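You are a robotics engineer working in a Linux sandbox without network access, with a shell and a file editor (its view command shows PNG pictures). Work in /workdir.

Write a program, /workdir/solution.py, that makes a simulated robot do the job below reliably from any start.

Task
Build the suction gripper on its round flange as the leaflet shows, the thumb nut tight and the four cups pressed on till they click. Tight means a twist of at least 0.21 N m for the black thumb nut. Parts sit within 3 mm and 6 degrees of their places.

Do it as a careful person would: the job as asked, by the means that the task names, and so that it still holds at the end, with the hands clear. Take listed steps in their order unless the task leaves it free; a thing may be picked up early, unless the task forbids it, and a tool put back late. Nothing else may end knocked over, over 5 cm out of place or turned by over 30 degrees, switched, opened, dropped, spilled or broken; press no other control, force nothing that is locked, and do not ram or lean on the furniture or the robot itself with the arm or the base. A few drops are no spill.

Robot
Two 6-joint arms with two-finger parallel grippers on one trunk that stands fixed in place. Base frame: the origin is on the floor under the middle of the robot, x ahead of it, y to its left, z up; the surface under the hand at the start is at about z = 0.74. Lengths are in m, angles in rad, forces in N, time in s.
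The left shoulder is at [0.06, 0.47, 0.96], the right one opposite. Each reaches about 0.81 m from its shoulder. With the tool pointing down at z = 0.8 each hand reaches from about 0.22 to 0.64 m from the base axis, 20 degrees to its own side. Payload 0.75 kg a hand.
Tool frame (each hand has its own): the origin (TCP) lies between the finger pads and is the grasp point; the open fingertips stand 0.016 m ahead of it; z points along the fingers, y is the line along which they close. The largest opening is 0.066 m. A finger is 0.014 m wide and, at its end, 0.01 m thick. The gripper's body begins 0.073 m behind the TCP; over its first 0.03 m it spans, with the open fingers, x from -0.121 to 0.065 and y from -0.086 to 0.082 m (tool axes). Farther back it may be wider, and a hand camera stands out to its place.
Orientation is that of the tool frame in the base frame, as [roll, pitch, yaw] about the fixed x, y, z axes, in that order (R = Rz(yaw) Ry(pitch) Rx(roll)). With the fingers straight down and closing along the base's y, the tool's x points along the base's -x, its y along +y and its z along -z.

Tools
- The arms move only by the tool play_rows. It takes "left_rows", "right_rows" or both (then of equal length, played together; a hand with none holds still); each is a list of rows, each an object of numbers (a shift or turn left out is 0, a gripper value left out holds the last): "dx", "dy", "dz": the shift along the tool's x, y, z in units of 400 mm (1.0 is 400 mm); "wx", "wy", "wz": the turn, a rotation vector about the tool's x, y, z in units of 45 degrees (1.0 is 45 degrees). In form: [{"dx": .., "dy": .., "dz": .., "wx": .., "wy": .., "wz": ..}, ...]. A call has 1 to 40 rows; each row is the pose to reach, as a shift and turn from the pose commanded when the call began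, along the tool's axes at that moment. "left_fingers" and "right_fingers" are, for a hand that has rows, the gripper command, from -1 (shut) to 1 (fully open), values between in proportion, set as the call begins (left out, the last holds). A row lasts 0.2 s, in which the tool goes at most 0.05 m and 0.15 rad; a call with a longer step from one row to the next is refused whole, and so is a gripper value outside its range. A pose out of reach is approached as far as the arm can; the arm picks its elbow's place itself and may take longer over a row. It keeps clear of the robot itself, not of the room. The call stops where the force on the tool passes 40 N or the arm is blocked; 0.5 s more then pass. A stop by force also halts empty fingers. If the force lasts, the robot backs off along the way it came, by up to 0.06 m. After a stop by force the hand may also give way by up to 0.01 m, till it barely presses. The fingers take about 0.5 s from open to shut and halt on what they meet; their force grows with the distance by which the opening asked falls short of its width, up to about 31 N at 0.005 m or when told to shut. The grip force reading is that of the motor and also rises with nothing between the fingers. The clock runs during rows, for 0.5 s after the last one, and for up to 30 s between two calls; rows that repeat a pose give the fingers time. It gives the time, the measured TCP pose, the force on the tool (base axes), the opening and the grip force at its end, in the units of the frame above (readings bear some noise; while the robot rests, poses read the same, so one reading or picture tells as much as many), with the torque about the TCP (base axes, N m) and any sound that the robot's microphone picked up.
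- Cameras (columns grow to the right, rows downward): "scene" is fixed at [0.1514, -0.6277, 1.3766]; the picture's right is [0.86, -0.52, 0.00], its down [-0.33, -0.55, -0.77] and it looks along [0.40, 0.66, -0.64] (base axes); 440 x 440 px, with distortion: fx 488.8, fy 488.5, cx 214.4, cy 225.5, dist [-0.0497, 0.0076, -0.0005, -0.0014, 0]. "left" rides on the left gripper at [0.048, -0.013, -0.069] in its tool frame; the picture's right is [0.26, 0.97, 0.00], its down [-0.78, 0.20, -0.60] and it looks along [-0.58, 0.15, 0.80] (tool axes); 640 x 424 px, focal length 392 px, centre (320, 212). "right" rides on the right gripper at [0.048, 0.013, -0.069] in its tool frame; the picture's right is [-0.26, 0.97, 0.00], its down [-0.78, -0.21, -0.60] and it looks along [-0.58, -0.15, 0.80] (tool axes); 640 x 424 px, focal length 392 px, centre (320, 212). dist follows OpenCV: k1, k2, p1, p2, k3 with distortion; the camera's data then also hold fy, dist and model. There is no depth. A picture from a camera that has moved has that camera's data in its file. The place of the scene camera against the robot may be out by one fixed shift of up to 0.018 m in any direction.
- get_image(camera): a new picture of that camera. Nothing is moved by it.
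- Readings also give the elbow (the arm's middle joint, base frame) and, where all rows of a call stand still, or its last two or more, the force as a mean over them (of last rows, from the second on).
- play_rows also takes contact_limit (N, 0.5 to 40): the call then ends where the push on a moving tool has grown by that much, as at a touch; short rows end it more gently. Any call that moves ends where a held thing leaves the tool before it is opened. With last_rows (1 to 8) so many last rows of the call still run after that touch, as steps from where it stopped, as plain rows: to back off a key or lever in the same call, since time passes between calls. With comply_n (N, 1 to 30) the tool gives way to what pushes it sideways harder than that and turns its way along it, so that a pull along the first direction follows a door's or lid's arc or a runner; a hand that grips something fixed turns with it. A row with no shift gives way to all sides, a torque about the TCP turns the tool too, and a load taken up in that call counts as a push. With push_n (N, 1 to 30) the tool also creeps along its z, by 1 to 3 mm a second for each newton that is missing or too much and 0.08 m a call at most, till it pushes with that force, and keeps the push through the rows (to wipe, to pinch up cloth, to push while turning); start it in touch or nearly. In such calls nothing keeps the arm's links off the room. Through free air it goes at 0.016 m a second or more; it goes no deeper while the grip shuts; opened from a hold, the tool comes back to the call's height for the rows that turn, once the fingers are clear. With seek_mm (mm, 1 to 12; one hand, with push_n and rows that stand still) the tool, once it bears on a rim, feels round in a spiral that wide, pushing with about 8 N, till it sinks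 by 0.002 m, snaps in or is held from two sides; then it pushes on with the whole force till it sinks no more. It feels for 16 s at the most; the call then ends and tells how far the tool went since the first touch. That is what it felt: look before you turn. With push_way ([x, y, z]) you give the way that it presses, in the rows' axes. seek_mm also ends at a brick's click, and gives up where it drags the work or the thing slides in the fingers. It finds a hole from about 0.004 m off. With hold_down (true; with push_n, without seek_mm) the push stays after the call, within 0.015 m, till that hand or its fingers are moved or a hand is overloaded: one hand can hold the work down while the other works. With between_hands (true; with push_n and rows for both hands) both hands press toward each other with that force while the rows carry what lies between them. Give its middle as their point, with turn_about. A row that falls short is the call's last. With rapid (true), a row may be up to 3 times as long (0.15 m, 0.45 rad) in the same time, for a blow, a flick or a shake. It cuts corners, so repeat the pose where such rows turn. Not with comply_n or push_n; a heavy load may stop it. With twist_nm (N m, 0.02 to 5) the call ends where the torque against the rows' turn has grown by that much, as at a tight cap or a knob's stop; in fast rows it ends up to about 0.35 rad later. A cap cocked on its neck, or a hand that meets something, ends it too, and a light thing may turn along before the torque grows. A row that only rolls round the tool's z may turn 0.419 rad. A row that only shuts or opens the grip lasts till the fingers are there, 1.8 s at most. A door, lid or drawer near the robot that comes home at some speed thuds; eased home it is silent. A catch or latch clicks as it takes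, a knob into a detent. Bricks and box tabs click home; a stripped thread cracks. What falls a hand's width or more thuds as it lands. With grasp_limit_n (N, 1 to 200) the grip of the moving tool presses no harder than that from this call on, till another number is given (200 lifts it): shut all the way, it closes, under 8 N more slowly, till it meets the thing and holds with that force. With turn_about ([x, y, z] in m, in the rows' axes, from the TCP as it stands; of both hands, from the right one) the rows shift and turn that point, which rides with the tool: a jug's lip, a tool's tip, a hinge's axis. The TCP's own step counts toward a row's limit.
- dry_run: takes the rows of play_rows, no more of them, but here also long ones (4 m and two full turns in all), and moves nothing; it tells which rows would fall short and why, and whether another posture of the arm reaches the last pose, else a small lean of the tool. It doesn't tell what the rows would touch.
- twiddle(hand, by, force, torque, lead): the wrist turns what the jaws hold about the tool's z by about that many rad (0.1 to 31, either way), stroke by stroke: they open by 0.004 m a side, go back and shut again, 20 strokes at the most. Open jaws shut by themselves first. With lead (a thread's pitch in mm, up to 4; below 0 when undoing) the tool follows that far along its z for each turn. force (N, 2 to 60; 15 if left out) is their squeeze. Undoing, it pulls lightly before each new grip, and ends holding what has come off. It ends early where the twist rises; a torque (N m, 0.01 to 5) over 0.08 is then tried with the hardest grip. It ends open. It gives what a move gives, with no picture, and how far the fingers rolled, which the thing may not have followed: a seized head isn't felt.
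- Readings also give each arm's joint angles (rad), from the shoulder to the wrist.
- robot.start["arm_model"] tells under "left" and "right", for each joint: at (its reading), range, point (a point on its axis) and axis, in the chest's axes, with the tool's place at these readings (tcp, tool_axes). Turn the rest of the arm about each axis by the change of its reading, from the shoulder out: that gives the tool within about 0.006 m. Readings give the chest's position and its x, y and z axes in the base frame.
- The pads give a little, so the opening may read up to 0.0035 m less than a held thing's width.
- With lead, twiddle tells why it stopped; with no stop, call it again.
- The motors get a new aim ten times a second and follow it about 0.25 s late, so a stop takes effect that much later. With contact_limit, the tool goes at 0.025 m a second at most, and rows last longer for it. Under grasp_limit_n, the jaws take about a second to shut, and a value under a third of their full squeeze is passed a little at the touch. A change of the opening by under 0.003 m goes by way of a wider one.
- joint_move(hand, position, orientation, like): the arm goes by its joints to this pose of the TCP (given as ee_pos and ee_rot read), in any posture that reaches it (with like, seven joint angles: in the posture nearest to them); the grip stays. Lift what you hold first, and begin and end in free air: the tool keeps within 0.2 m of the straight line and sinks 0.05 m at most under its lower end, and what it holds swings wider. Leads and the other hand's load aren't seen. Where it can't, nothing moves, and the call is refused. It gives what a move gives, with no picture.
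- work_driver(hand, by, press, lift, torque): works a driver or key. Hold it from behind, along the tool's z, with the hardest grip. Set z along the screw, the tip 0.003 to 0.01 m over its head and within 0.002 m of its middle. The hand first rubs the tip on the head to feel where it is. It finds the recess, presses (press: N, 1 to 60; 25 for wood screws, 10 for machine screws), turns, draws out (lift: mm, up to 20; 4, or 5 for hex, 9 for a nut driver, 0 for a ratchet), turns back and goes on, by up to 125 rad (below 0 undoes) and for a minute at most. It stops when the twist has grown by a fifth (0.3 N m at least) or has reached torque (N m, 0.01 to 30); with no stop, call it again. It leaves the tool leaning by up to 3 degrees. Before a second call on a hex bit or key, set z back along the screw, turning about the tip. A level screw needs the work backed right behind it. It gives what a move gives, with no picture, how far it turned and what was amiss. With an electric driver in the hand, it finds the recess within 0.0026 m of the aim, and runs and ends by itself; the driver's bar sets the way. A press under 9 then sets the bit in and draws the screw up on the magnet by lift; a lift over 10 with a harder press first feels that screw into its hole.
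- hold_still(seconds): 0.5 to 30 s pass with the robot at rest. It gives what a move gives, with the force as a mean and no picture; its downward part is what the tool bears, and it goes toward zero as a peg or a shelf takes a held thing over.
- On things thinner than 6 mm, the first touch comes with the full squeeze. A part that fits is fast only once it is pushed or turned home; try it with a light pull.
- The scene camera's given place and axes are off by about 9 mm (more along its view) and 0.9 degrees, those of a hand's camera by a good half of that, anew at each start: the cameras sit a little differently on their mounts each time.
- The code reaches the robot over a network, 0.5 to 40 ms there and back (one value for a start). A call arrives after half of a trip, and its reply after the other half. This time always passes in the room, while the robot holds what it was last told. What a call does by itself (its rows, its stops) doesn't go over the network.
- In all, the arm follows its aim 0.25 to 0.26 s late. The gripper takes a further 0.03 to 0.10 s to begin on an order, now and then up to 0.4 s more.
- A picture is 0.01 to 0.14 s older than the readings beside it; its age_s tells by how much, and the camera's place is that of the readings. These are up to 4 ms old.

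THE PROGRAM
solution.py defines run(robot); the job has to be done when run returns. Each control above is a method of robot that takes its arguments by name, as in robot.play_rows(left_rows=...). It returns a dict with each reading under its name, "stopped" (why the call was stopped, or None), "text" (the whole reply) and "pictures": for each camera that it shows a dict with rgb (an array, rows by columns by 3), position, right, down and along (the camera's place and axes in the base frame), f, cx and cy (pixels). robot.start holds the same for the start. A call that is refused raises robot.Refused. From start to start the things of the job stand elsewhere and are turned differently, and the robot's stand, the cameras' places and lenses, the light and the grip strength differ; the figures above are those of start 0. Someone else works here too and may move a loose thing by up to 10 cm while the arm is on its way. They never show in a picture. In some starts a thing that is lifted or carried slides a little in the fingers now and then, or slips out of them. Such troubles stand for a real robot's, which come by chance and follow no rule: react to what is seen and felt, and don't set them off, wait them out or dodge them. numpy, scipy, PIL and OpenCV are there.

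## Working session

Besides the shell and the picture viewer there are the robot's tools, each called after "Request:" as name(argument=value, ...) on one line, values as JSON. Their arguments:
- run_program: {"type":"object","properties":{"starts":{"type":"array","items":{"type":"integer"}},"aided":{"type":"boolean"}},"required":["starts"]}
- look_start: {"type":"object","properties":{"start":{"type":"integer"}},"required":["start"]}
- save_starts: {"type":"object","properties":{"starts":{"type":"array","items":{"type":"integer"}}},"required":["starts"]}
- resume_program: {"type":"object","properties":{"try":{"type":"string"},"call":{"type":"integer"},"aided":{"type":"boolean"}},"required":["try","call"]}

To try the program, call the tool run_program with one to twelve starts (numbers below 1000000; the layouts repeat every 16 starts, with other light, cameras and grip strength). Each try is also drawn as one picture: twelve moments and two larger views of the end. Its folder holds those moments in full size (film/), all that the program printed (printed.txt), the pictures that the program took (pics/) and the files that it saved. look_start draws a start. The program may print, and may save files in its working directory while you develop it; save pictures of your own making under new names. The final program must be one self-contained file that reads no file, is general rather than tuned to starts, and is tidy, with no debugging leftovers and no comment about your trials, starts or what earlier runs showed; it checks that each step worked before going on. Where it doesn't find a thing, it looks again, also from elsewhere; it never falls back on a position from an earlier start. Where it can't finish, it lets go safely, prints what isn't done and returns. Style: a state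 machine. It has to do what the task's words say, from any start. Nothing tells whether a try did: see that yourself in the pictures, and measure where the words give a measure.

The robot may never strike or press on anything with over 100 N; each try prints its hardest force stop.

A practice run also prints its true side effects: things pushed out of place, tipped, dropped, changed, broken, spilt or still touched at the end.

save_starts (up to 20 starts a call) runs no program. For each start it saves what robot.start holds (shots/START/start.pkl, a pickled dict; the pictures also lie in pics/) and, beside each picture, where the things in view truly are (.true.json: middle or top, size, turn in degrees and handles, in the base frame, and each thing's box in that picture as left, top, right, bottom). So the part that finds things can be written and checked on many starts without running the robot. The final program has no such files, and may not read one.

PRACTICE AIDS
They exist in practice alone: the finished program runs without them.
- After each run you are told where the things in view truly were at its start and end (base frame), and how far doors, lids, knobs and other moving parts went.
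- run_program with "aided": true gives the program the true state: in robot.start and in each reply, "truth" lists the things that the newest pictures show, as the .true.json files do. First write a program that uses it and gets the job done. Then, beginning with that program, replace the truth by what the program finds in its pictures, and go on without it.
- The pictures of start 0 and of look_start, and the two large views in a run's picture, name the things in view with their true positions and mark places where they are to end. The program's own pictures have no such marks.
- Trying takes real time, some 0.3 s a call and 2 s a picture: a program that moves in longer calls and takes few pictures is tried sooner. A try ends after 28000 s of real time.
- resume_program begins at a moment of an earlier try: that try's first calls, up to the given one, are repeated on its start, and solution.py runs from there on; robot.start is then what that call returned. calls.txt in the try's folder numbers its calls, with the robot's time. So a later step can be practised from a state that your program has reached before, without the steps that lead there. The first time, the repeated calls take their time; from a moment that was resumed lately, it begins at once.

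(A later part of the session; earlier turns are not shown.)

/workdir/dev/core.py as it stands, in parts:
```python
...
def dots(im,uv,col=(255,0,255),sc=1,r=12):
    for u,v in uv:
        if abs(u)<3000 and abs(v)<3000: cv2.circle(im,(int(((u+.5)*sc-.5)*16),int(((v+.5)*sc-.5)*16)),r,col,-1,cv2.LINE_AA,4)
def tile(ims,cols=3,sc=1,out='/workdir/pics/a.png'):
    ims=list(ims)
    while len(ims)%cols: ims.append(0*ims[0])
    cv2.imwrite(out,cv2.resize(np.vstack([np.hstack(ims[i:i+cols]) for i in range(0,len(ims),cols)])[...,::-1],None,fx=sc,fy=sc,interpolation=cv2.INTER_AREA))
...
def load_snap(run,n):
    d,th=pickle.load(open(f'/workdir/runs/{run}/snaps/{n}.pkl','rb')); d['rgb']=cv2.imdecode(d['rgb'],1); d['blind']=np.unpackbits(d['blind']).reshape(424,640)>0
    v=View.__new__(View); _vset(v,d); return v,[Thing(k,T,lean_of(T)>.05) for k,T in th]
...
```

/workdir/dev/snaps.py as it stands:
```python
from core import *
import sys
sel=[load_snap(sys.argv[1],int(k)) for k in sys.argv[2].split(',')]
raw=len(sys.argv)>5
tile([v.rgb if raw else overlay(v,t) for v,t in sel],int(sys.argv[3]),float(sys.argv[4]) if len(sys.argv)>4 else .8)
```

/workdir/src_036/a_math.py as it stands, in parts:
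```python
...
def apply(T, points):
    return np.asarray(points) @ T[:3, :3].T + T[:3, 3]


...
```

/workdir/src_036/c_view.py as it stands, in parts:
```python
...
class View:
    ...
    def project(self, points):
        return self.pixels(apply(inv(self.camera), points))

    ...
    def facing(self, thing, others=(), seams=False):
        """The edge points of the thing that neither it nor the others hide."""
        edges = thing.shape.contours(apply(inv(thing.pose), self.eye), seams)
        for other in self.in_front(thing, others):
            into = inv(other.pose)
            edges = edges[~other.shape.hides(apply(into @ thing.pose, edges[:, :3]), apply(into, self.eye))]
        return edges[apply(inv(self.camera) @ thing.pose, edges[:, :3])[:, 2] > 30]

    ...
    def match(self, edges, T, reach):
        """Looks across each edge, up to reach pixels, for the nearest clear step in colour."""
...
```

```bash
cd /workdir; awk '/== find 178/,/== put_back 275/' runs/040_start1042/log.txt | cut -c1-170 | head -130
```

```text
== find 178 t 300
   found pin [385.2 149.8 743.9] lean 90
     [snap 32]
     [snap 33]
     [snap 34]
== choose 184 t 313
     [snap job 4]
    so far l pin    (385,149) cost 11.6 take 5.3 lean 44 open 16 slant 45 -> seat | other l pin    (385,149) cost 12.8 take 0.1 lean 0 open 16 slant 90 -> [385. 150.] 90
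  errand l pin    (385,149) cost 11.6 take 5.3 lean 44 open 16 slant 45 -> seat
== approach 184 t 313
  seen True [-1.2 -0.  -0. ] sup 0.48
     [snap 35]
  seen True [1.  0.2 0.1] sup 0.53
     [snap 36]
== grasp 188 t 327
    down 10 [ 0.4 -0.5  0.5] fz 2.8
    down 3 [-0.2 -0.1  0.1] fz 1.8
    down 0 [0.2 0.3 0.4] fz 1.2
  shut [0.  0.1 0.2] F [-0.4 -1.3  0.8] M [ 0.05 -0.05  0.1 ] w 6.7 g 28
== lift 193 t 333
    refit 0.36 0.11
  in hand [ 0.076 -0.004  1.425  0.    -0.011  0.   ] w 6.7
     [snap 37]
== aim 196 t 336
== align 196 t 336
    refit 0.50 0.50
  in hand [-0.091 -0.031  0.825  0.001  0.011  0.001] w 6.7
     [snap 38]
  flange True [ 0.012  0.03  -0.064 -0.01 ] sup 0.68
    refit 0.59 0.44
  in hand [-0.099 -0.038  0.798  0.     0.01   0.   ] w 6.7
     [snap 39]
  flange True [0.03  0.106 0.074 0.007] sup 0.69
== hover 201 t 346
    down 6 [-0.1  0.5 -0.2] fz 1.2
    down 4 [ 0.1  0.6 -0.4] fz 1.5
    down 2.5 [ 0.1 -0.5 -0.8] fz 1.0
    down 2 [-0.4  0.3 -1. ] fz -0.4
    down 2 [ 0.5 -0.2  0.1] fz -0.2
    down 2 [-0.2  0.6 -0.5] fz -0.6
== insert 208 t 353
  step 0 [ 0.9 -0.3 14.8] F [-1.2  1.1  2.8] M [ 0.07  0.06 -0.07] w 6.7 g 29 
  step 0 [ 0.8 -0.3 14.8] F [-1.1  0.9  5.6] M [ 0.04 -0.03 -0.06] w 6.7 g 29 
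  step 1 [ 0.8 -0.5 13.8] F [1.5 1.  3.5] M [ 0.19 -0.07 -0.01] w 6.8 g 29 
  step 0 [ 0.8 -0.5 13.7] F [-4.7  4.3  8.1] M [ 0.16 -0.1   0.08] w 6.8 g 29 
  step 1 [ 1.3 -0.9 13.5] F [-2.5  2.6  5.6] M [ 0.02 -0.18  0.17] w 6.8 g 29 
  step 2 [ 1.4 -1.1 13.2] F [-2.9  2.9  4.8] M [ 0.08 -0.01  0.04] w 6.8 g 29 
  step 3 [ 1.  -0.6 13. ] F [-2.2  1.4  5.1] M [ 0.01 -0.04  0.03] w 6.8 g 29 
  step 4 [ 0.6 -1.3 12.7] F [-2.2  2.5 11. ] M [ 0.17  0.06 -0.03] w 6.8 g 29 
== judge 216 t 372
    refit 0.56 0.39
  in hand [-0.14  -0.029  0.721  0.001 -0.016  0.001] w 6.8
     [snap 40]
  flange True [ 0.542 -1.205 -0.054 -0.011] sup 0.67
  off [-0.5  0.2 12.8]
== draw_out 217 t 372
== align 219 t 374
    refit 0.65 0.50
  in hand [-0.146 -0.05   0.785  0.001 -0.015  0.002] w 6.6
     [snap 41]
  flange True [-0.554  1.937 -0.001 -0.015] sup 0.73
    refit 0.63 0.48
  in hand [-0.166 -0.059  0.764  0.002 -0.018  0.002] w 6.6
     [snap 42]
  flange True [-0.246  0.249 -0.048  0.002] sup 0.68
== hover 223 t 377
    down 6 [-1.2 -0.2 -1.9] fz 0.8
    down 4 [0.7 0.5 0.1] fz 0.0
    down 2.5 [-0.1  0.2  0.5] fz 1.1
== insert 227 t 381
  step 0 [ 0.4 -0.5 15.8] F [-2.6  2.   3.2] M [ 0.05 -0.06 -0.01] w 6.6 g 29 
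  step 0 [ 1.5  0.1 14.8] F [-1.1  0.3  3.4] M [ 0.01  0.07 -0.05] w 6.7 g 28 
  step 0 [ 1.1  0.  14.7] F [-1.3  1.6  4.9] M [ 0.05 -0.11  0.07] w 6.7 g 29 
  step 1 [ 1.7 -0.4 14.6] F [-0.5  0.6  6.3] M [ 0.06 -0.09  0.08] w 6.7 g 29 
  step 2 [ 1.9 -0.7 14.8] F [-1.   3.1  7. ] M [ 0.06  0.   -0.06] w 6.7 g 29 
  step 3 [ 0.2 -1.  14. ] F [-3.6  3.6  6.9] M [ 0.06  0.01 -0.03] w 6.7 g 29 
  step 4 [-0.3 -2.2 13.5] F [-4.   4.5 10.9] M [0.15 0.01 0.  ] w 6.7 g 30 
== judge 234 t 396
    refit 0.58 0.40
  in hand [-0.198  0.003  0.593 -0.001 -0.046 -0.001] w 6.7
     [snap 43]
  flange True [-1.831 -0.143  0.005 -0.004] sup 0.60
  off [ 0.4 -0.5 13.6]
== draw_out 235 t 396
== align 237 t 398
    refit 0.63 0.46
  in hand [-0.202 -0.017  0.641  0.    -0.043  0.   ] w 6.6
     [snap 44]
  flange True [-0.519  0.632  0.044 -0.02 ] sup 0.71
    refit 0.66 0.51
  in hand [-0.211 -0.03   0.632  0.    -0.045  0.   ] w 6.6
     [snap 45]
  flange True [-0.167  0.124 -0.089  0.012] sup 0.74
== hover 241 t 401
    down 6 [0.5 0.4 0.1] fz 2.2
    down 4 [ 0.1  0.1 -0. ] fz 1.4
    down 2.5 [ 0.9 -0.3  0.3] fz 2.4
    down 2 [ 0.9 -0.1  0.8] fz 1.2
    down 2 [ 0.2 -0.2  0.7] fz 1.8
== insert 247 t 406
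  step 0 [ 0.5 -0.8 15.9] F [-1.   0.6  2.8] M [ 0.    0.02 -0.11] w 6.6 g 28 
  step 0 [ 0.7 -0.7 15.5] F [-0.8  0.7  7.1] M [ 0.03  0.09 -0.09] w 6.6 g 29 
  step 1 [ 1.1 -0.4 15.3] F [-0.5  2.2  7. ] M [ 0.06 -0.03  0.01] w 6.6 g 29 
  step 2 [ 1.3 -0.4 15.2] F [1.  1.3 5.7] M [ 0.09  0.08 -0.15] w 6.7 g 29 
  step 3 [-0.1 -0.8 15.1] F [-1.3  1.3  6. ] M [ 0.09  0.04 -0.06] w 6.7 g 29 
  step 4 [-0.4 -1.4 15.1] F [-2.   2.4  9.7] M [ 0.03  0.04 -0.05] w 6.7 g 30 
== judge 253 t 421
    refit 0.60 0.43
  in hand [-0.192  0.016  0.449 -0.001 -0.056 -0.001] w 6.7
     [snap 46]
  flange True [-1.437  0.328 -0.074 -0.011] sup 0.73
  off [ 0.5 -0.8 15.3]
== draw_out 254 t 421
== align 256 t 423
    refit 0.63 0.48
  in hand [-0.179  0.004  0.533 -0.001 -0.05  -0.001] w 6.6
     [snap 47]
  flange True [-0.267  0.467 -0.041 -0.002] sup 0.75
    refit 0.61 0.46
  in hand [-0.196 -0.016  0.487 -0.    -0.055 -0.   ] w 6.6
     [snap 48]
  flange True [-0.079  0.058 -0.032  0.003] sup 0.69
== hover 260 t 426
    down 6 [-0.2  0.5 -0.6] fz 1.0
    down 4 [-0.5  0.1  0.9] fz 3.1
    down 2.5 [ 0.3 -0.6  1.8] fz 4.6
    down 2 [ 0.4 -0.7  2. ] fz 4.1
    down 2 [ 0.7 -0.4  1.6] fz 5.6
    down 2 [ 1.  -0.4  1.2] fz 4.2
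== insert 267 t 433
```

View /workdir/runs/040_start1038/film.png

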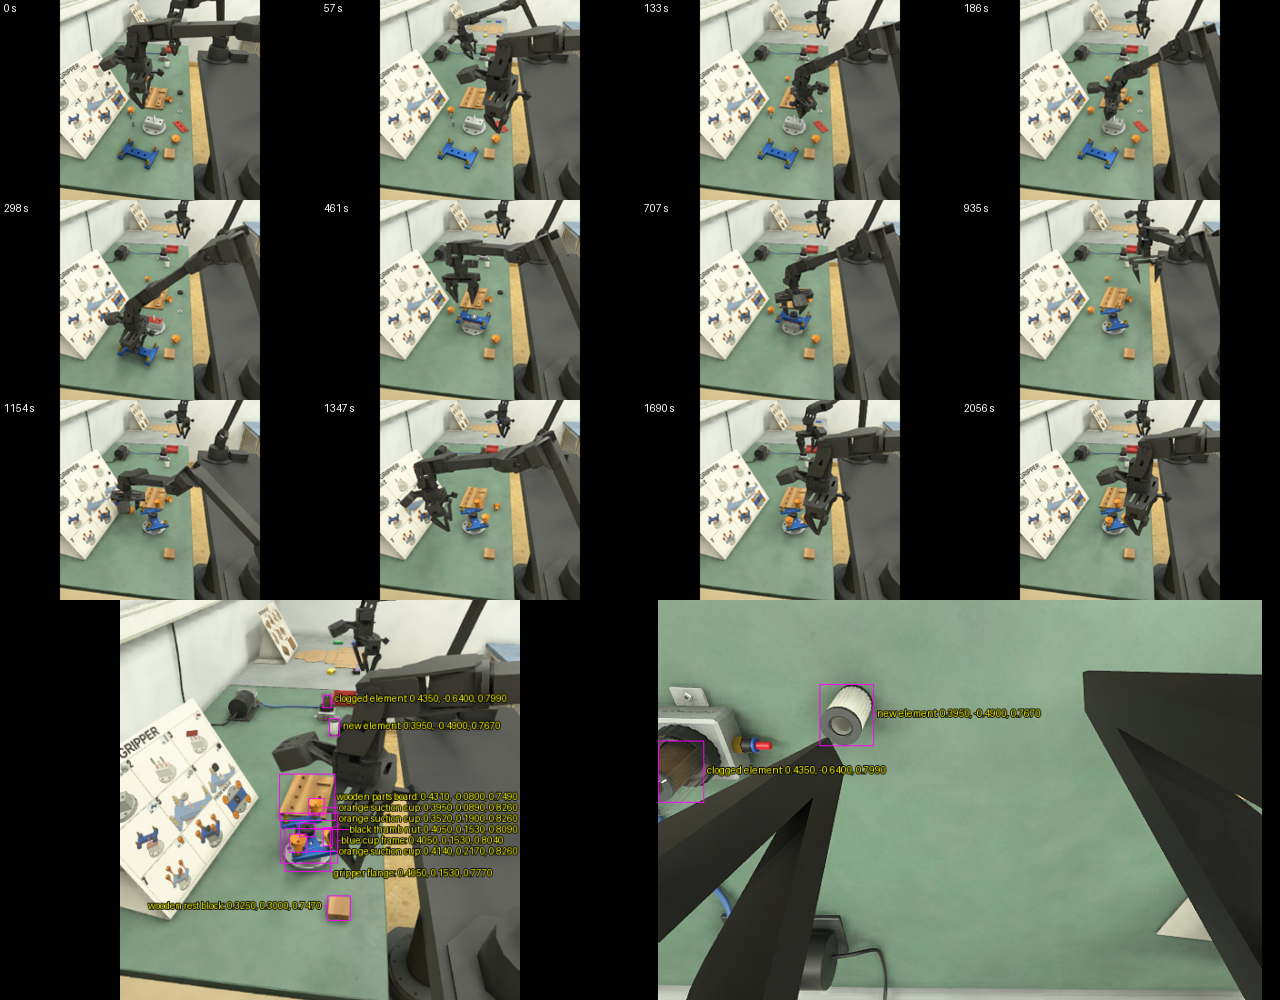

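```bash
cd /workdir/dev; export OMP_NUM_THREADS=1 OPENBLAS_NUM_THREADS=1; cat > _t.py <<'E'
from core import *
fs=[f for f in sorted(glob.glob('/workdir/runs/040_start1038/pics/*.png')) if 'scene' not in f and 515<int(os.path.basename(f).split('_')[0])<600]
print(len(fs))
tile([cv2.imread(f)[...,::-1] for f in fs[:30]],6,.48,'/workdir/pics/b.png')
ims=[]
for n in (37,39,40,42,43,45):
    v,t=load_snap('040_start1042',n); p=[x for x in t if x.kind=='pin'][-1]
    c=v.project(p.middle).astype(int)*4; im=cv2.resize(v.rgb,None,fx=4,fy=4,interpolation=cv2.INTER_CUBIC)
    for th in filter(v.sees,t): dots(im,v.project(apply(th.pose,v.facing(th,t)[:,:3])),sc=4,r=20)
    ims.append(np.pad(im,((300,300),(300,300),(0,0)))[c[1]:c[1]+600,c[0]:c[0]+600])
tile(ims,3,.9)
E
python3 _t.py
```

```text
20
```

View /workdir/pics/a.png

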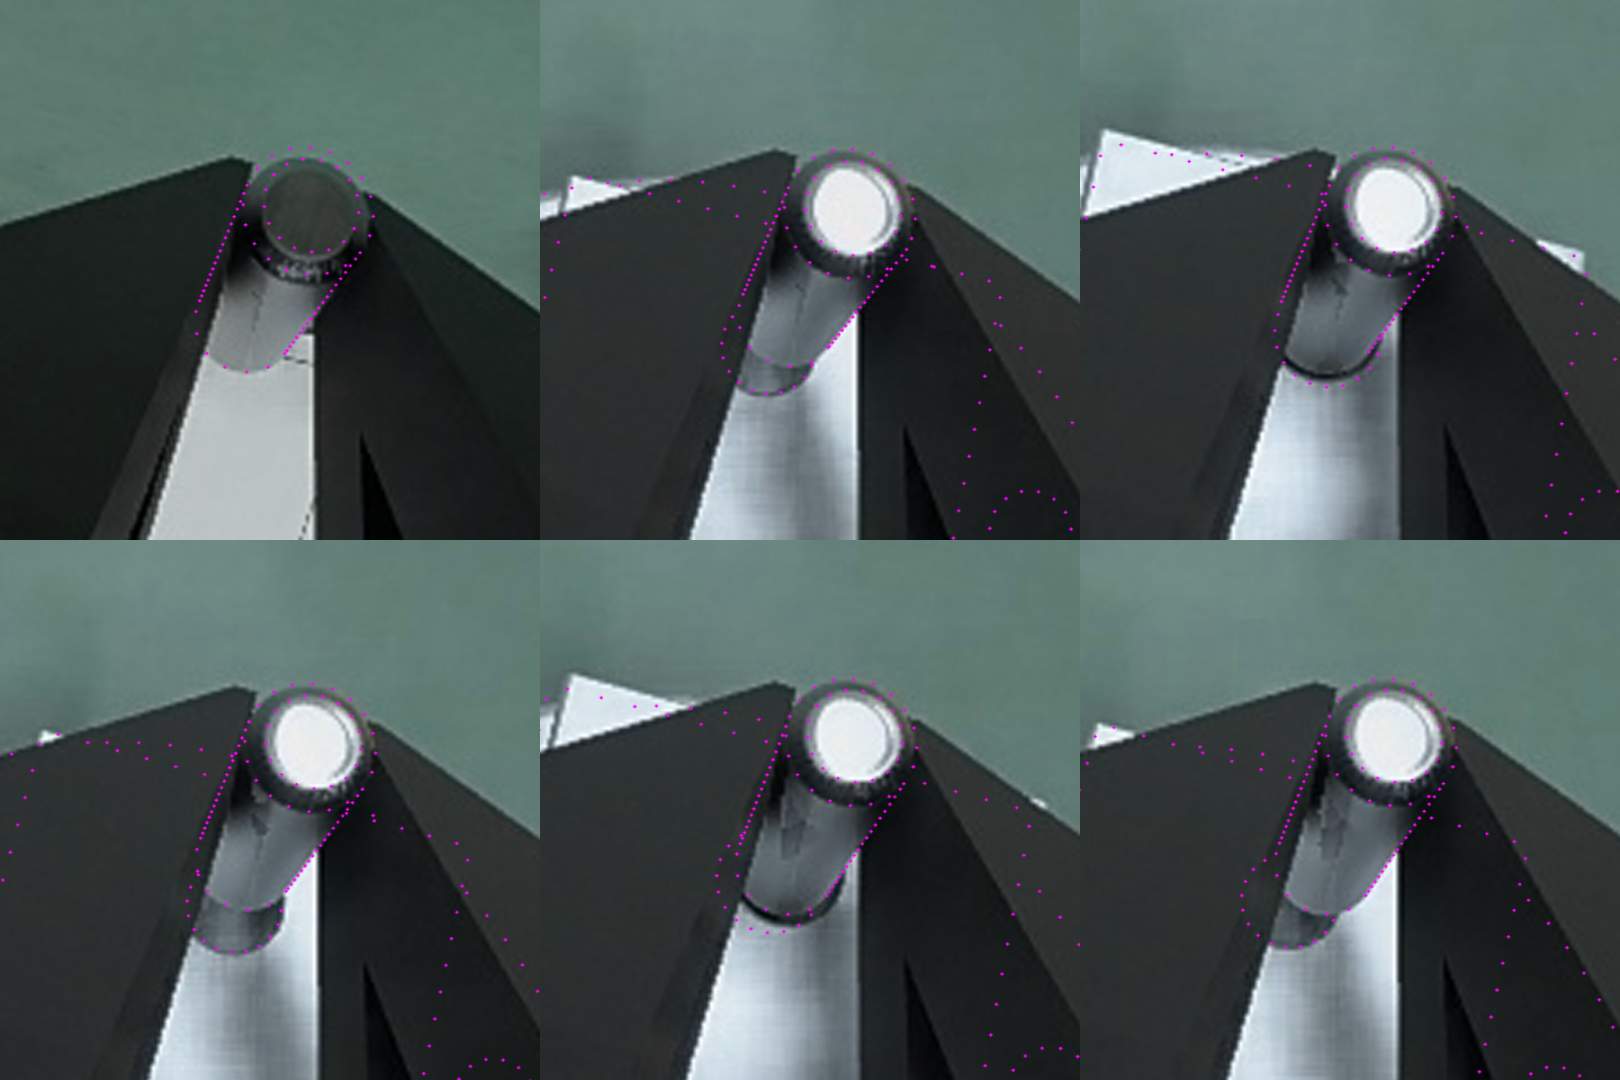

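View /workdir/pics/b.png

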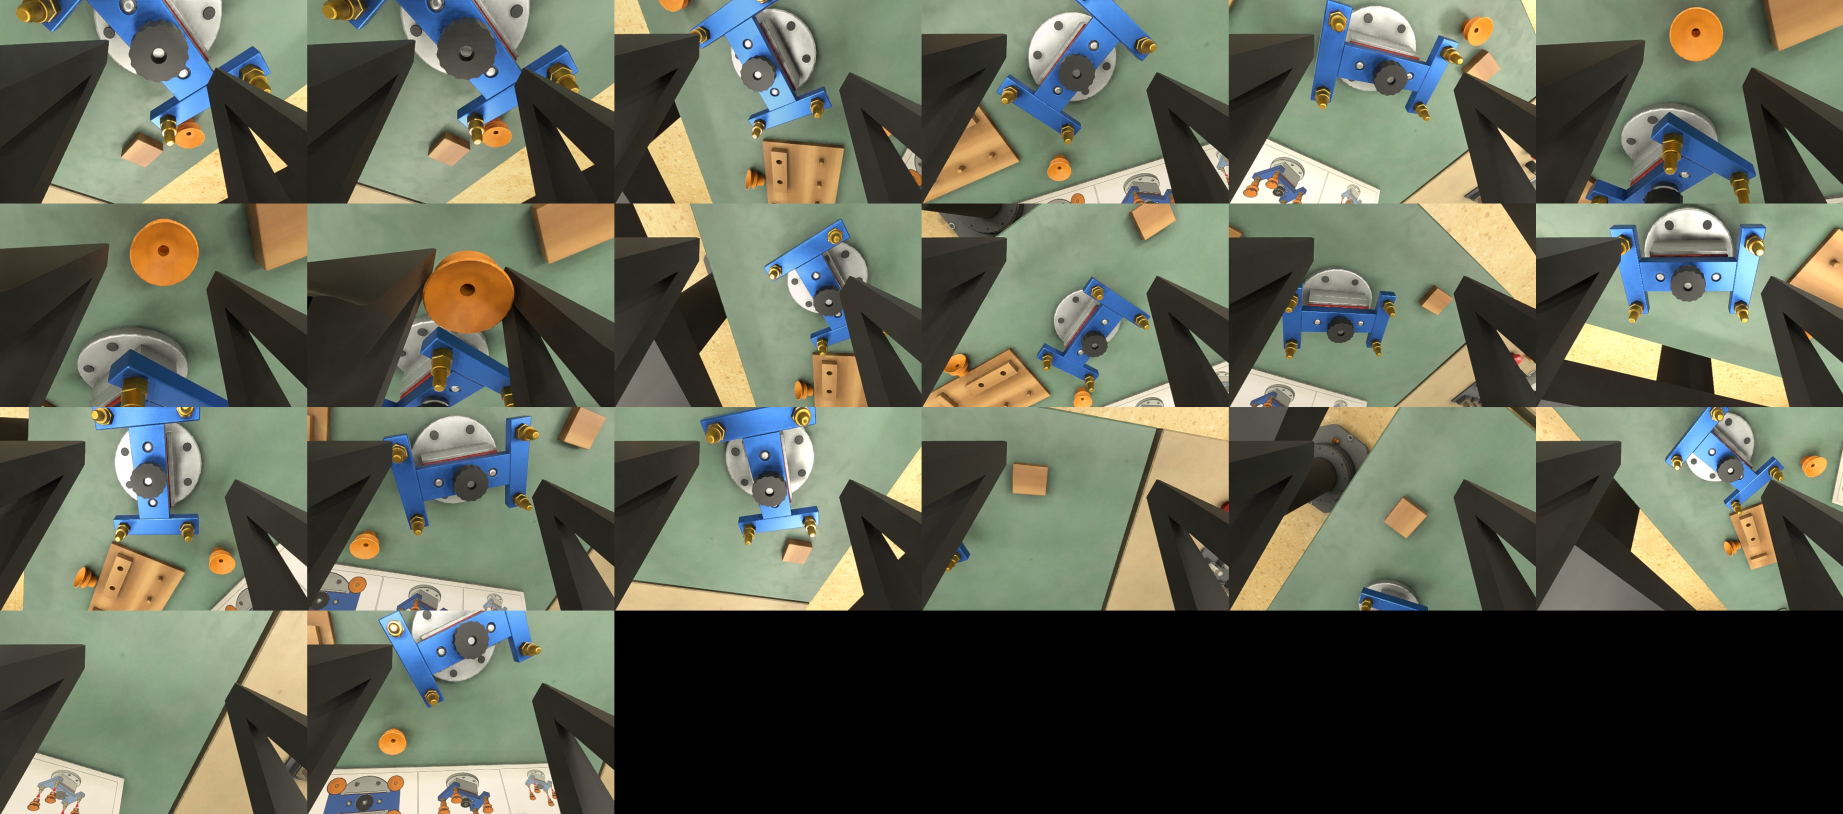

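```bash
cd /workdir/dev; cat > _t.py <<'E'
import glob,re,collections
S=collections.defaultdict(list)
for f in sorted(glob.glob('/workdir/runs/0[2-4]*_start*/log.txt')):
    run=f.split('/')[3]
    if run<'024': continue
    cur=None
    for l in open(f):
        m=re.match(r'  errand (\w) (\w+) +\(.*lean (\d+) .*slant (\d+) -> (.*)',l)
        if m: cur=[m[2],int(m[4]),0,run,m[1]] if m[5]=='seat' else None
        elif cur and l.startswith('== insert'): cur[2]+=1
        elif cur and l.startswith(('== release','== put_back','== recover')):
            if cur[2]: S[cur[0],round(cur[1]/7.5)*7.5].append((cur[2],l.split()[1][:3],run[:3]+'_'+run.split('start')[1]+cur[4]))
            cur=None
for k in sorted(S):
    v=S[k]; print(k,len(v),[x for x in v if x[0]>1 or x[1]!='rel'][:12])
E
python3 _t.py; grep -n -i "pin\|HOLE" ../src/b_shapes.py | head -20
```

```text
('cup', 0.0) 122 [(4, 'rel', '024_54r'), (4, 'put', '029_122l'), (4, 'put', '029_122l'), (4, 'put', '029_122l'), (4, 'put', '029_122l'), (1, 'rec', '032_1018l'), (1, 'rec', '034_1035l')]
('cup', 7.5) 74 [(6, 'put', '024_54r'), (4, 'put', '029_114r'), (4, 'put', '029_114r'), (4, 'put', '029_122l'), (4, 'put', '029_122l')]
('cup', 15.0) 60 [(4, 'put', '029_114r'), (4, 'put', '029_114r'), (4, 'put', '029_114r'), (4, 'put', '029_114r'), (4, 'put', '029_114r'), (4, 'put', '029_114r'), (4, 'put', '029_114r'), (4, 'put', '029_114r'), (4, 'put', '029_114r'), (4, 'put', '029_122l'), (4, 'put', '029_122l'), (4, 'put', '029_122l')]
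('cup', 22.5) 36 [(6, 'put', '024_62l')]
('cup', 30.0) 52 [(6, 'put', '024_54r')]
('cup', 37.5) 30 [(6, 'put', '024_62l')]
('frame', 0.0) 69 [(1, 'rec', '029_119l'), (1, 'rec', '034_1037l')]
('frame', 7.5) 6 []
('frame', 15.0) 20 [(1, 'rec', '032_1020l'), (1, 'rec', '032_1029l')]
('gasket', 0.0) 62 [(1, 'rec', '029_122l'), (1, 'rec', '033_148r')]
('gasket', 7.5) 10 [(1, 'put', '034_1032l')]
('gasket', 15.0) 2 []
('gasket', 22.5) 24 [(1, 'put', '034_1032l')]
('nut', 0.0) 45 [(1, 'put', '030_1015l'), (1, 'put', '034_1030r'), (1, 'rec', '034_1031l'), (1, 'put', '034_1036l')]
('nut', 7.5) 14 []
('nut', 15.0) 14 [(1, 'put', '034_1036l')]
('nut', 22.5) 17 []
('nut', 30.0) 5 [(1, 'put', '032_1022l')]
('pin', 0.0) 84 [(1, 'rec', '029_119l'), (1, 'rec', '029_120l'), (1, 'rec', '029_121l'), (1, 'rec', '030_1015l'), (3, 'rel', '032_1023l'), (1, 'rec', '040_1038l')]
('pin', 7.5) 55 [(1, 'rec', '030_1011r')]
('pin', 15.0) 33 []
('pin', 22.5) 9 []
('pin', 30.0) 10 [(3, 'rel', '029_122l'), (2, 'rel', '029_124l')]
('pin', 45.0) 16 [(4, 'put', '034_1033l'), (4, 'put', '034_1033l'), (4, 'put', '034_1033l'), (4, 'put', '040_1042l'), (4, 'put', '040_1042l'), (4, 'put', '040_1042l'), (4, 'put', '040_1042l')]
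('pin', 52.5) 8 [(3, 'put', '029_113l'), (4, 'put', '031_138l'), (4, 'put', '040_1042l')]
('washer', 0.0) 49 [(1, 'rec', '029_124l')]
('washer', 7.5) 16 []
('washer', 15.0) 23 [(1, 'rec', '029_115r')]
('washer', 22.5) 5 []
95:HOLE_X = 27.0       # the pins stand this far to either side of the stud
104:        + [ring(x, 0, BLOCK_TOP, 4.2, 1.3) for x in (-HOLE_X, HOLE_X)]
108:    "pin": Shape([ring(0, 0, 30, 2.85, 1), ring(0, 0, 29, 3.95, 1.2), ring(0, 0, 1, 3.95), ring(0, 0, 0, 2.85)],
111:        [outline(-37.8, 37.8, -16.8, 16.8, 3.9)] + [ring(x, 0, 3.9, 4.75, 1.5) for x in (-HOLE_X, 0, HOLE_X)],
118:        + [ring(x, 0, 11.3, 4.5, 1.3) for x in (-HOLE_X, 0, HOLE_X)]
162:    "pin": Kind(2, "metal", 29.5, 55, (90, 65), 0.5, 0.8, 0.0),
164:BOTH_WAYS_UP = ("pin", "gasket", "washer")
```

```bash
cd /workdir/dev; cat > _t.py <<'E'
import glob,re,collections
for f in sorted(glob.glob('/workdir/runs/0[2-4]*_start*/log.txt')):
    run=f.split('/')[3]
    if run<'022': continue
    L=open(f).read().split('\n')
    for i,l in enumerate(L):
        m=re.match(r'  errand (\w) pin +\(.*lean (\d+) .*slant (\d+) -> \[.*\] (\d+)',l)
        if m and int(m[3])>=30 and int(m[4])==0:
            nxt=[x.strip()[:70] for x in L[i+1:i+70] if x.startswith(('  set down','  errand','   found','  slipped'))][:3]
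            print(run,m[2],m[3],nxt)
E
python3 _t.py | cut -c1-230; awk '/== find 807/,/== release/' ../runs/040_start1042/log.txt | grep -E "step|down|in hand|flange" | cut -c1-120;  grep -E "step|== put_back|errand" ../runs/034_start1033/log.txt | awk '/slant 45 -> seat/{p=1} p' | head -40 | cut -c1-110
```

```text
030_start1010 23 37 ['found pin [377.6 152.4 763.9] lean 23', 'errand l pin    (377,152) cost 0.7 take 0.6 lean 15 open 16 slant 7 ->', 'found pin [385.4 130.  785.7] lean 90']
    down 10 [ 0.  -0.7 -0.1] fz 1.6
    down 3 [-0.3 -0.4  0.1] fz 2.3
    down 0 [-0.5  0.4  0.1] fz 2.4
  in hand [ 0.589  0.037  1.99   0.001 -0.033  0.001] w 6.7
  in hand [ 0.573  0.044  0.753 -0.002  0.016 -0.001] w 6.7
  flange True [0.244 0.635 0.094 0.004] sup 0.80
  in hand [ 0.546  0.066  0.726 -0.002  0.008 -0.002] w 6.7
  flange True [-0.233 -0.335  0.122 -0.002] sup 0.82
    down 6 [-0.3 -0.1 -0. ] fz 2.0
    down 4 [-0.3  0.4 -0.1] fz 2.1
    down 2.5 [ 0.3 -0.3 -1.2] fz 1.1
  step 0 [ 1.  -0.7 14.7] F [-0.7 -1.6  2.7] M [-0.03  0.04  0.02] w 6.7 g 29 
  step 0 [ 0.9 -0.1 14.4] F [-0.3 -2.1  3.3] M [-0.1  -0.04 -0.01] w 6.7 g 29 
  step 0 [-0.3  0.4 10.6] F [-0.6  0.2  1.9] M [ 0.   -0.1  -0.06] w 6.7 g 29 
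  step 0 [-0.2 -0.1  7.8] F [ 0.  -0.5  1.6] M [0.02 0.1  0.1 ] w 6.7 g 29 
  step 0 [ 0.1 -0.2  5.4] F [ 0.3 -1.5  1.1] M [0.04 0.08 0.08] w 6.7 g 28 
  step 0 [-0.1 -0.   3.4] F [-1.6 -3.5  4.1] M [0.01 0.05 0.08] w 6.7 g 29 
  step 0 [0.6 0.1 3.5] F [-0.9 -2.6  5. ] M [0.02 0.08 0.1 ] w 6.7 g 29 
  in hand [ 0.581 -0.037  0.816  0.002  0.022  0.002] w 6.7
  flange True [ 0.218  0.178  0.007 -0.004] sup 0.83
  errand l pin    (325,218) cost 11.6 take 5.4 lean 45 open 16 slant 45 -> seat
  step 0 [ 0.4  0.  13. ] F [-1.7  1.2  2. ] M [ 0.05 -0.02  0.07] w 6.8 g 24 
  step 0 [ 0.6  0.1 12.6] F [-2.7  2.4  4.9] M [0.02 0.05 0.05] w 6.8 g 24 
  step 1 [ 1.3  0.6 12.4] F [-1.8  3.   6.1] M [0.05 0.05 0.08] w 6.6 g 24 
  step 2 [ 1.3  1.6 12.1] F [1.  0.6 4.5] M [0.03 0.03 0.12] w 6.6 g 24 
  step 3 [ 0.3  2.8 11.2] F [-0.6  0.5  5.3] M [-0.07  0.15  0.  ] w 6.6 g 24 
  step 4 [ 0.7  3.9 10.4] F [-0.3  1.2  1.9] M [0.03 0.14 0.08] w 6.6 g 24 
  step 0 [ 0.4  0.1 10.4] F [-2.3  1.9  3.9] M [-0.03  0.19  0.03] w 6.6 g 24 
  step 0 [ 0.7  0.2 10.3] F [-4.4  3.2  6.2] M [-0.01  0.2   0.04] w 6.6 g 24 
  step 1 [ 1.4  0.4 10.1] F [-0.8  0.9  9.4] M [ 0.01  0.18 -0.02] w 6.6 g 24 
  step 2 [ 1.7  0.5 10.2] F [-1.7  1.4  9.4] M [0.   0.22 0.09] w 6.6 g 24 
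  step 3 [ 1.8  0.7 10.1] F [-1.5  1.3  8. ] M [-0.02  0.2   0.04] w 6.7 g 24 
  step 4 [ 1.6  0.6 10. ] F [-1.5  2.9  6.7] M [-0.09  0.16 -0.05] w 6.7 g 24 
  step 0 [ 0.9 -0.2 15.2] F [-0.3  0.9  2.4] M [ 0.04 -0.01  0.07] w 6.7 g 24 
  step 0 [ 1.   0.1 14.8] F [-2.   1.6  2.7] M [-0.01  0.    0.01] w 6.7 g 24 
  step 0 [ 1.2  0.3 14.6] F [0.1 2.1 5.2] M [-0.07  0.07 -0.06] w 6.8 g 24 
  step 1 [ 1.   0.5 14.3] F [1.2 0.8 3.8] M [-0.06  0.05 -0.04] w 6.7 g 24 
  step 0 [ 1.1  0.4 14.4] F [0.  1.2 6.1] M [0.08 0.   0.07] w 6.6 g 24 
  step 1 [ 1.1  0.5 14.2] F [-0.1  2.3  5.2] M [-0.09  0.09 -0.1 ] w 6.6 g 24 
  step 2 [ 1.1  0.7 14.1] F [0.2 1.1 6.2] M [0.03 0.05 0.03] w 6.6 g 24 
  step 3 [ 0.8  0.9 13.8] F [-1.1  1.6  6.7] M [-0.09  0.16 -0.09] w 6.6 g 24 
  step 4 [ 2.   1.5 13.7] F [-2.1  0.5  4.6] M [-0.11  0.11 -0.1 ] w 6.6 g 24 
  step 0 [ 1.2  0.1 15.8] F [-1.4  2.7  3.3] M [0.02 0.05 0.01] w 7.0 g 24 
  step 0 [ 0.9  0.3 14.8] F [-1.3  1.4  3.9] M [0.06 0.01 0.06] w 7.0 g 24 
  step 0 [ 0.9  0.5 14.6] F [-2.3  2.7  6.8] M [0.06 0.09 0.04] w 6.9 g 24 
  step 1 [ 1.7  0.8 14. ] F [-3.   2.6 10.7] M [0.04 0.11 0.03] w 6.9 g 24 
  step 2 [ 2.2  1.2 14.1] F [-1.6  2.8  7.5] M [-0.01  0.09  0.03] w 6.9 g 24 
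  step 3 [ 2.   1.6 13.7] F [-0.6  1.3  7.9] M [-0.02  0.12 -0.01] w 6.9 g 24 
  step 4 [ 2.8  1.5 13. ] F [ 0.6 -0.8  4.3] M [-0.14  0.26 -0.07] w 7.0 g 24 
  step 0 [ 0.1  0.7 16.1] F [-1.4  2.6  2.7] M [-0.09  0.08 -0.07] w 6.8 g 24 
  step 0 [ 0.6  0.9 15.7] F [-0.3  1.   3.2] M [0.05 0.02 0.01] w 6.8 g 25 
  step 0 [ 0.3  1.  15.5] F [-0.1  2.8  6. ] M [-0.01  0.05 -0.01] w 6.8 g 24 
  step 1 [ 0.5  1.4 14.6] F [-0.8  2.2  6.1] M [0.05 0.07 0.08] w 6.9 g 24 
  step 2 [ 1.2  1.6 14.4] F [-0.1  2.   7.9] M [0.06 0.06 0.03] w 6.9 g 24 
  step 3 [ 0.4  1.9 14.2] F [-1.7  0.9  5.9] M [-0.05  0.07 -0.01] w 6.9 g 24 
  step 4 [ 0.8  2.  14. ] F [-1.1  0.7  2.5] M [-0.13  0.14 -0.1 ] w 6.9 g 24 
  step 0 [ 0.7  1.9 13.8] F [-0.1  1.7  9.1] M [0.06 0.06 0.04] w 6.9 g 24 
  step 1 [ 0.6  1.7 13.8] F [0.3 3.2 6.1] M [-0.02  0.08 -0.03] w 6.9 g 24 
  step 2 [ 2.1  1.7 13.5] F [-0.5  2.   9. ] M [0.07 0.08 0.03] w 6.9 g 24 
  step 3 [ 1.8  1.8 13.2] F [0.2 0.1 4.6] M [-0.08  0.11 -0.1 ] w 6.9 g 24 
```

```bash
cd /workdir; for d in runs/01[5-9]_start* runs/02[0-7]_start* runs/03[135]_start*; do st=${d##*start}; [ $st -lt 1000 ] && [ -f $d/log.txt ] && ! grep -q "FORCED" $d/log.txt && awk -v r=$(basename $d) '/^  errand/{k=$3; s=$0} /^  slipped/{print r,k}' $d/log.txt; done | awk '{c[$2]++} END{for(k in c) print k,c[k]}'; grep -n "snap\|work\|==" runs/040_start1039/log.txt | tail -22 | tr '\n' ' '; cd dev; python3 snaps.py 040_start1039 $(grep -o "snap [0-9]*" ../runs/040_start1039/log.txt | tail -3 | cut -d' ' -f2 | paste -sd,) 3 .9
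```

```text
flange 1
washer 3
gasket 6
frame 1
pin 2
cup 4
1:== survey 0 t 0 15:== choose 31 t 71 16:     [snap job 0] 18:== approach 31 t 71 20:     [snap 0] 22:     [snap 1] 23:== grasp 37 t 110 28:== drag 42 t 116 34:== lift 46 t 120 42:     [snap 2] 43:== aim 52 t 124 44:== set_down 52 t 124 54:== recover 62 t 134 56:== find_base 66 t 139 57:     [snap 3] 58:     [snap 4] 59:     [snap 5] 60:  work not found 61:== finish 136 t 320 
```

View /workdir/pics/a.png

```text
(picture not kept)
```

```bash
cd /workdir; sed -n 140,217p src/b_shapes.py
```

```text
@dataclass
class Kind:
    """How things of one kind show in a picture, and how they may lie."""
    count: int
    colour: str
    level: float        # the height of the coloured patch
    area: float         # and its size
    tips: tuple = ()    # the angles (degrees) by which one may lie tipped, besides upright
    clear: float = 0.7          # the support beyond which no other pose need be tried
    off_colour: float = 0.3     # what an edge counts that lacks the colour
    doubt: float = 0.12         # by how much the support of a tipped one is marked down


KINDS = {
    "board": Kind(1, "wood", 8, 24000),
    "flange": Kind(1, "metal", 14, 9500),
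    "frame": Kind(1, "blue", 9, 7200, (12, 25, 90, 180), 0.55, 0.6),
    "gasket": Kind(1, "red", 5, 2500, (15, 30, 45, 65, 85)),
    "cup": Kind(4, "orange", 19, 1050, (70, 180, 35, 110, 145)),
    "rest": Kind(1, "wood", 9, 2200, (), 0.6),
    "nut": Kind(1, "black", 9, 1000, (90, 180, 20, 45), 0.55, 0.7),
    "washer": Kind(1, "metal", 3, 450, (20, 45, 70)),
    "pin": Kind(2, "metal", 29.5, 55, (90, 65), 0.5, 0.8, 0.0),
}
BOTH_WAYS_UP = ("pin", "gasket", "washer")


def flipped(kind):
    return pose(rot_y(math.pi), 2 * SHAPES[kind].middle)


@dataclass(eq=False)
class Thing:
    kind: str
    pose: np.ndarray
    tipped: bool = False
    riders: list = field(default_factory=list)      # the parts mounted on it

    @property
    def shape(self):
        return SHAPES[self.kind]

    @property
    def middle(self):
        return apply(self.pose, self.shape.middle)

    @property
    def skin(self):
        return apply(self.pose, self.shape.skin)

    @property
    def group(self):
        return [self] + self.riders

    def distance(self, points, skip=0):
        return self.shape.distance(apply(inv(self.pose), points), skip)

    def put(self, T):
        """Gives the thing a new pose; its riders go along."""
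        motion = T @ inv(self.pose)
        for thing in self.riders:
            thing.pose = motion @ thing.pose
        self.pose = T


# One finger in the tool frame, with y counted from its pad: its corners and its sharpest edges.
TIP = np.array([0.0, 0.0, 16.2])    # the middle between the fingertips
FINGER = np.array([(-1.6, 0, 16.2), (8.3, 0, 16.2), (8.3, 2, 16.2), (-1.6, 2, 16.2), (14.3, 15.3, -14),
                   (-28.4, 7.4, -58), (8.3, 7.4, -58), (23, 34.7, -58), (-28.4, 34.7, -58)])
FINGER_EDGES = np.vstack([line((-2.3, 0.15, 14.2), (-18.29, 4.6, -30), 1.5), line((0, 0, 16.24), (7, 0, 16.24), 0.6),
                          line((8.87, 3.33, 13), (14.25, 15.25, -14), 1.2)])


def both_fingers(points, opening):
    """Points of one finger (with or without tangents), placed on either finger."""
    placed = points.copy()
    placed[:, 1] += opening / 2
    return placed, placed * np.array([1, -1, 1, 1, -1, 1])[:points.shape[1]]
```

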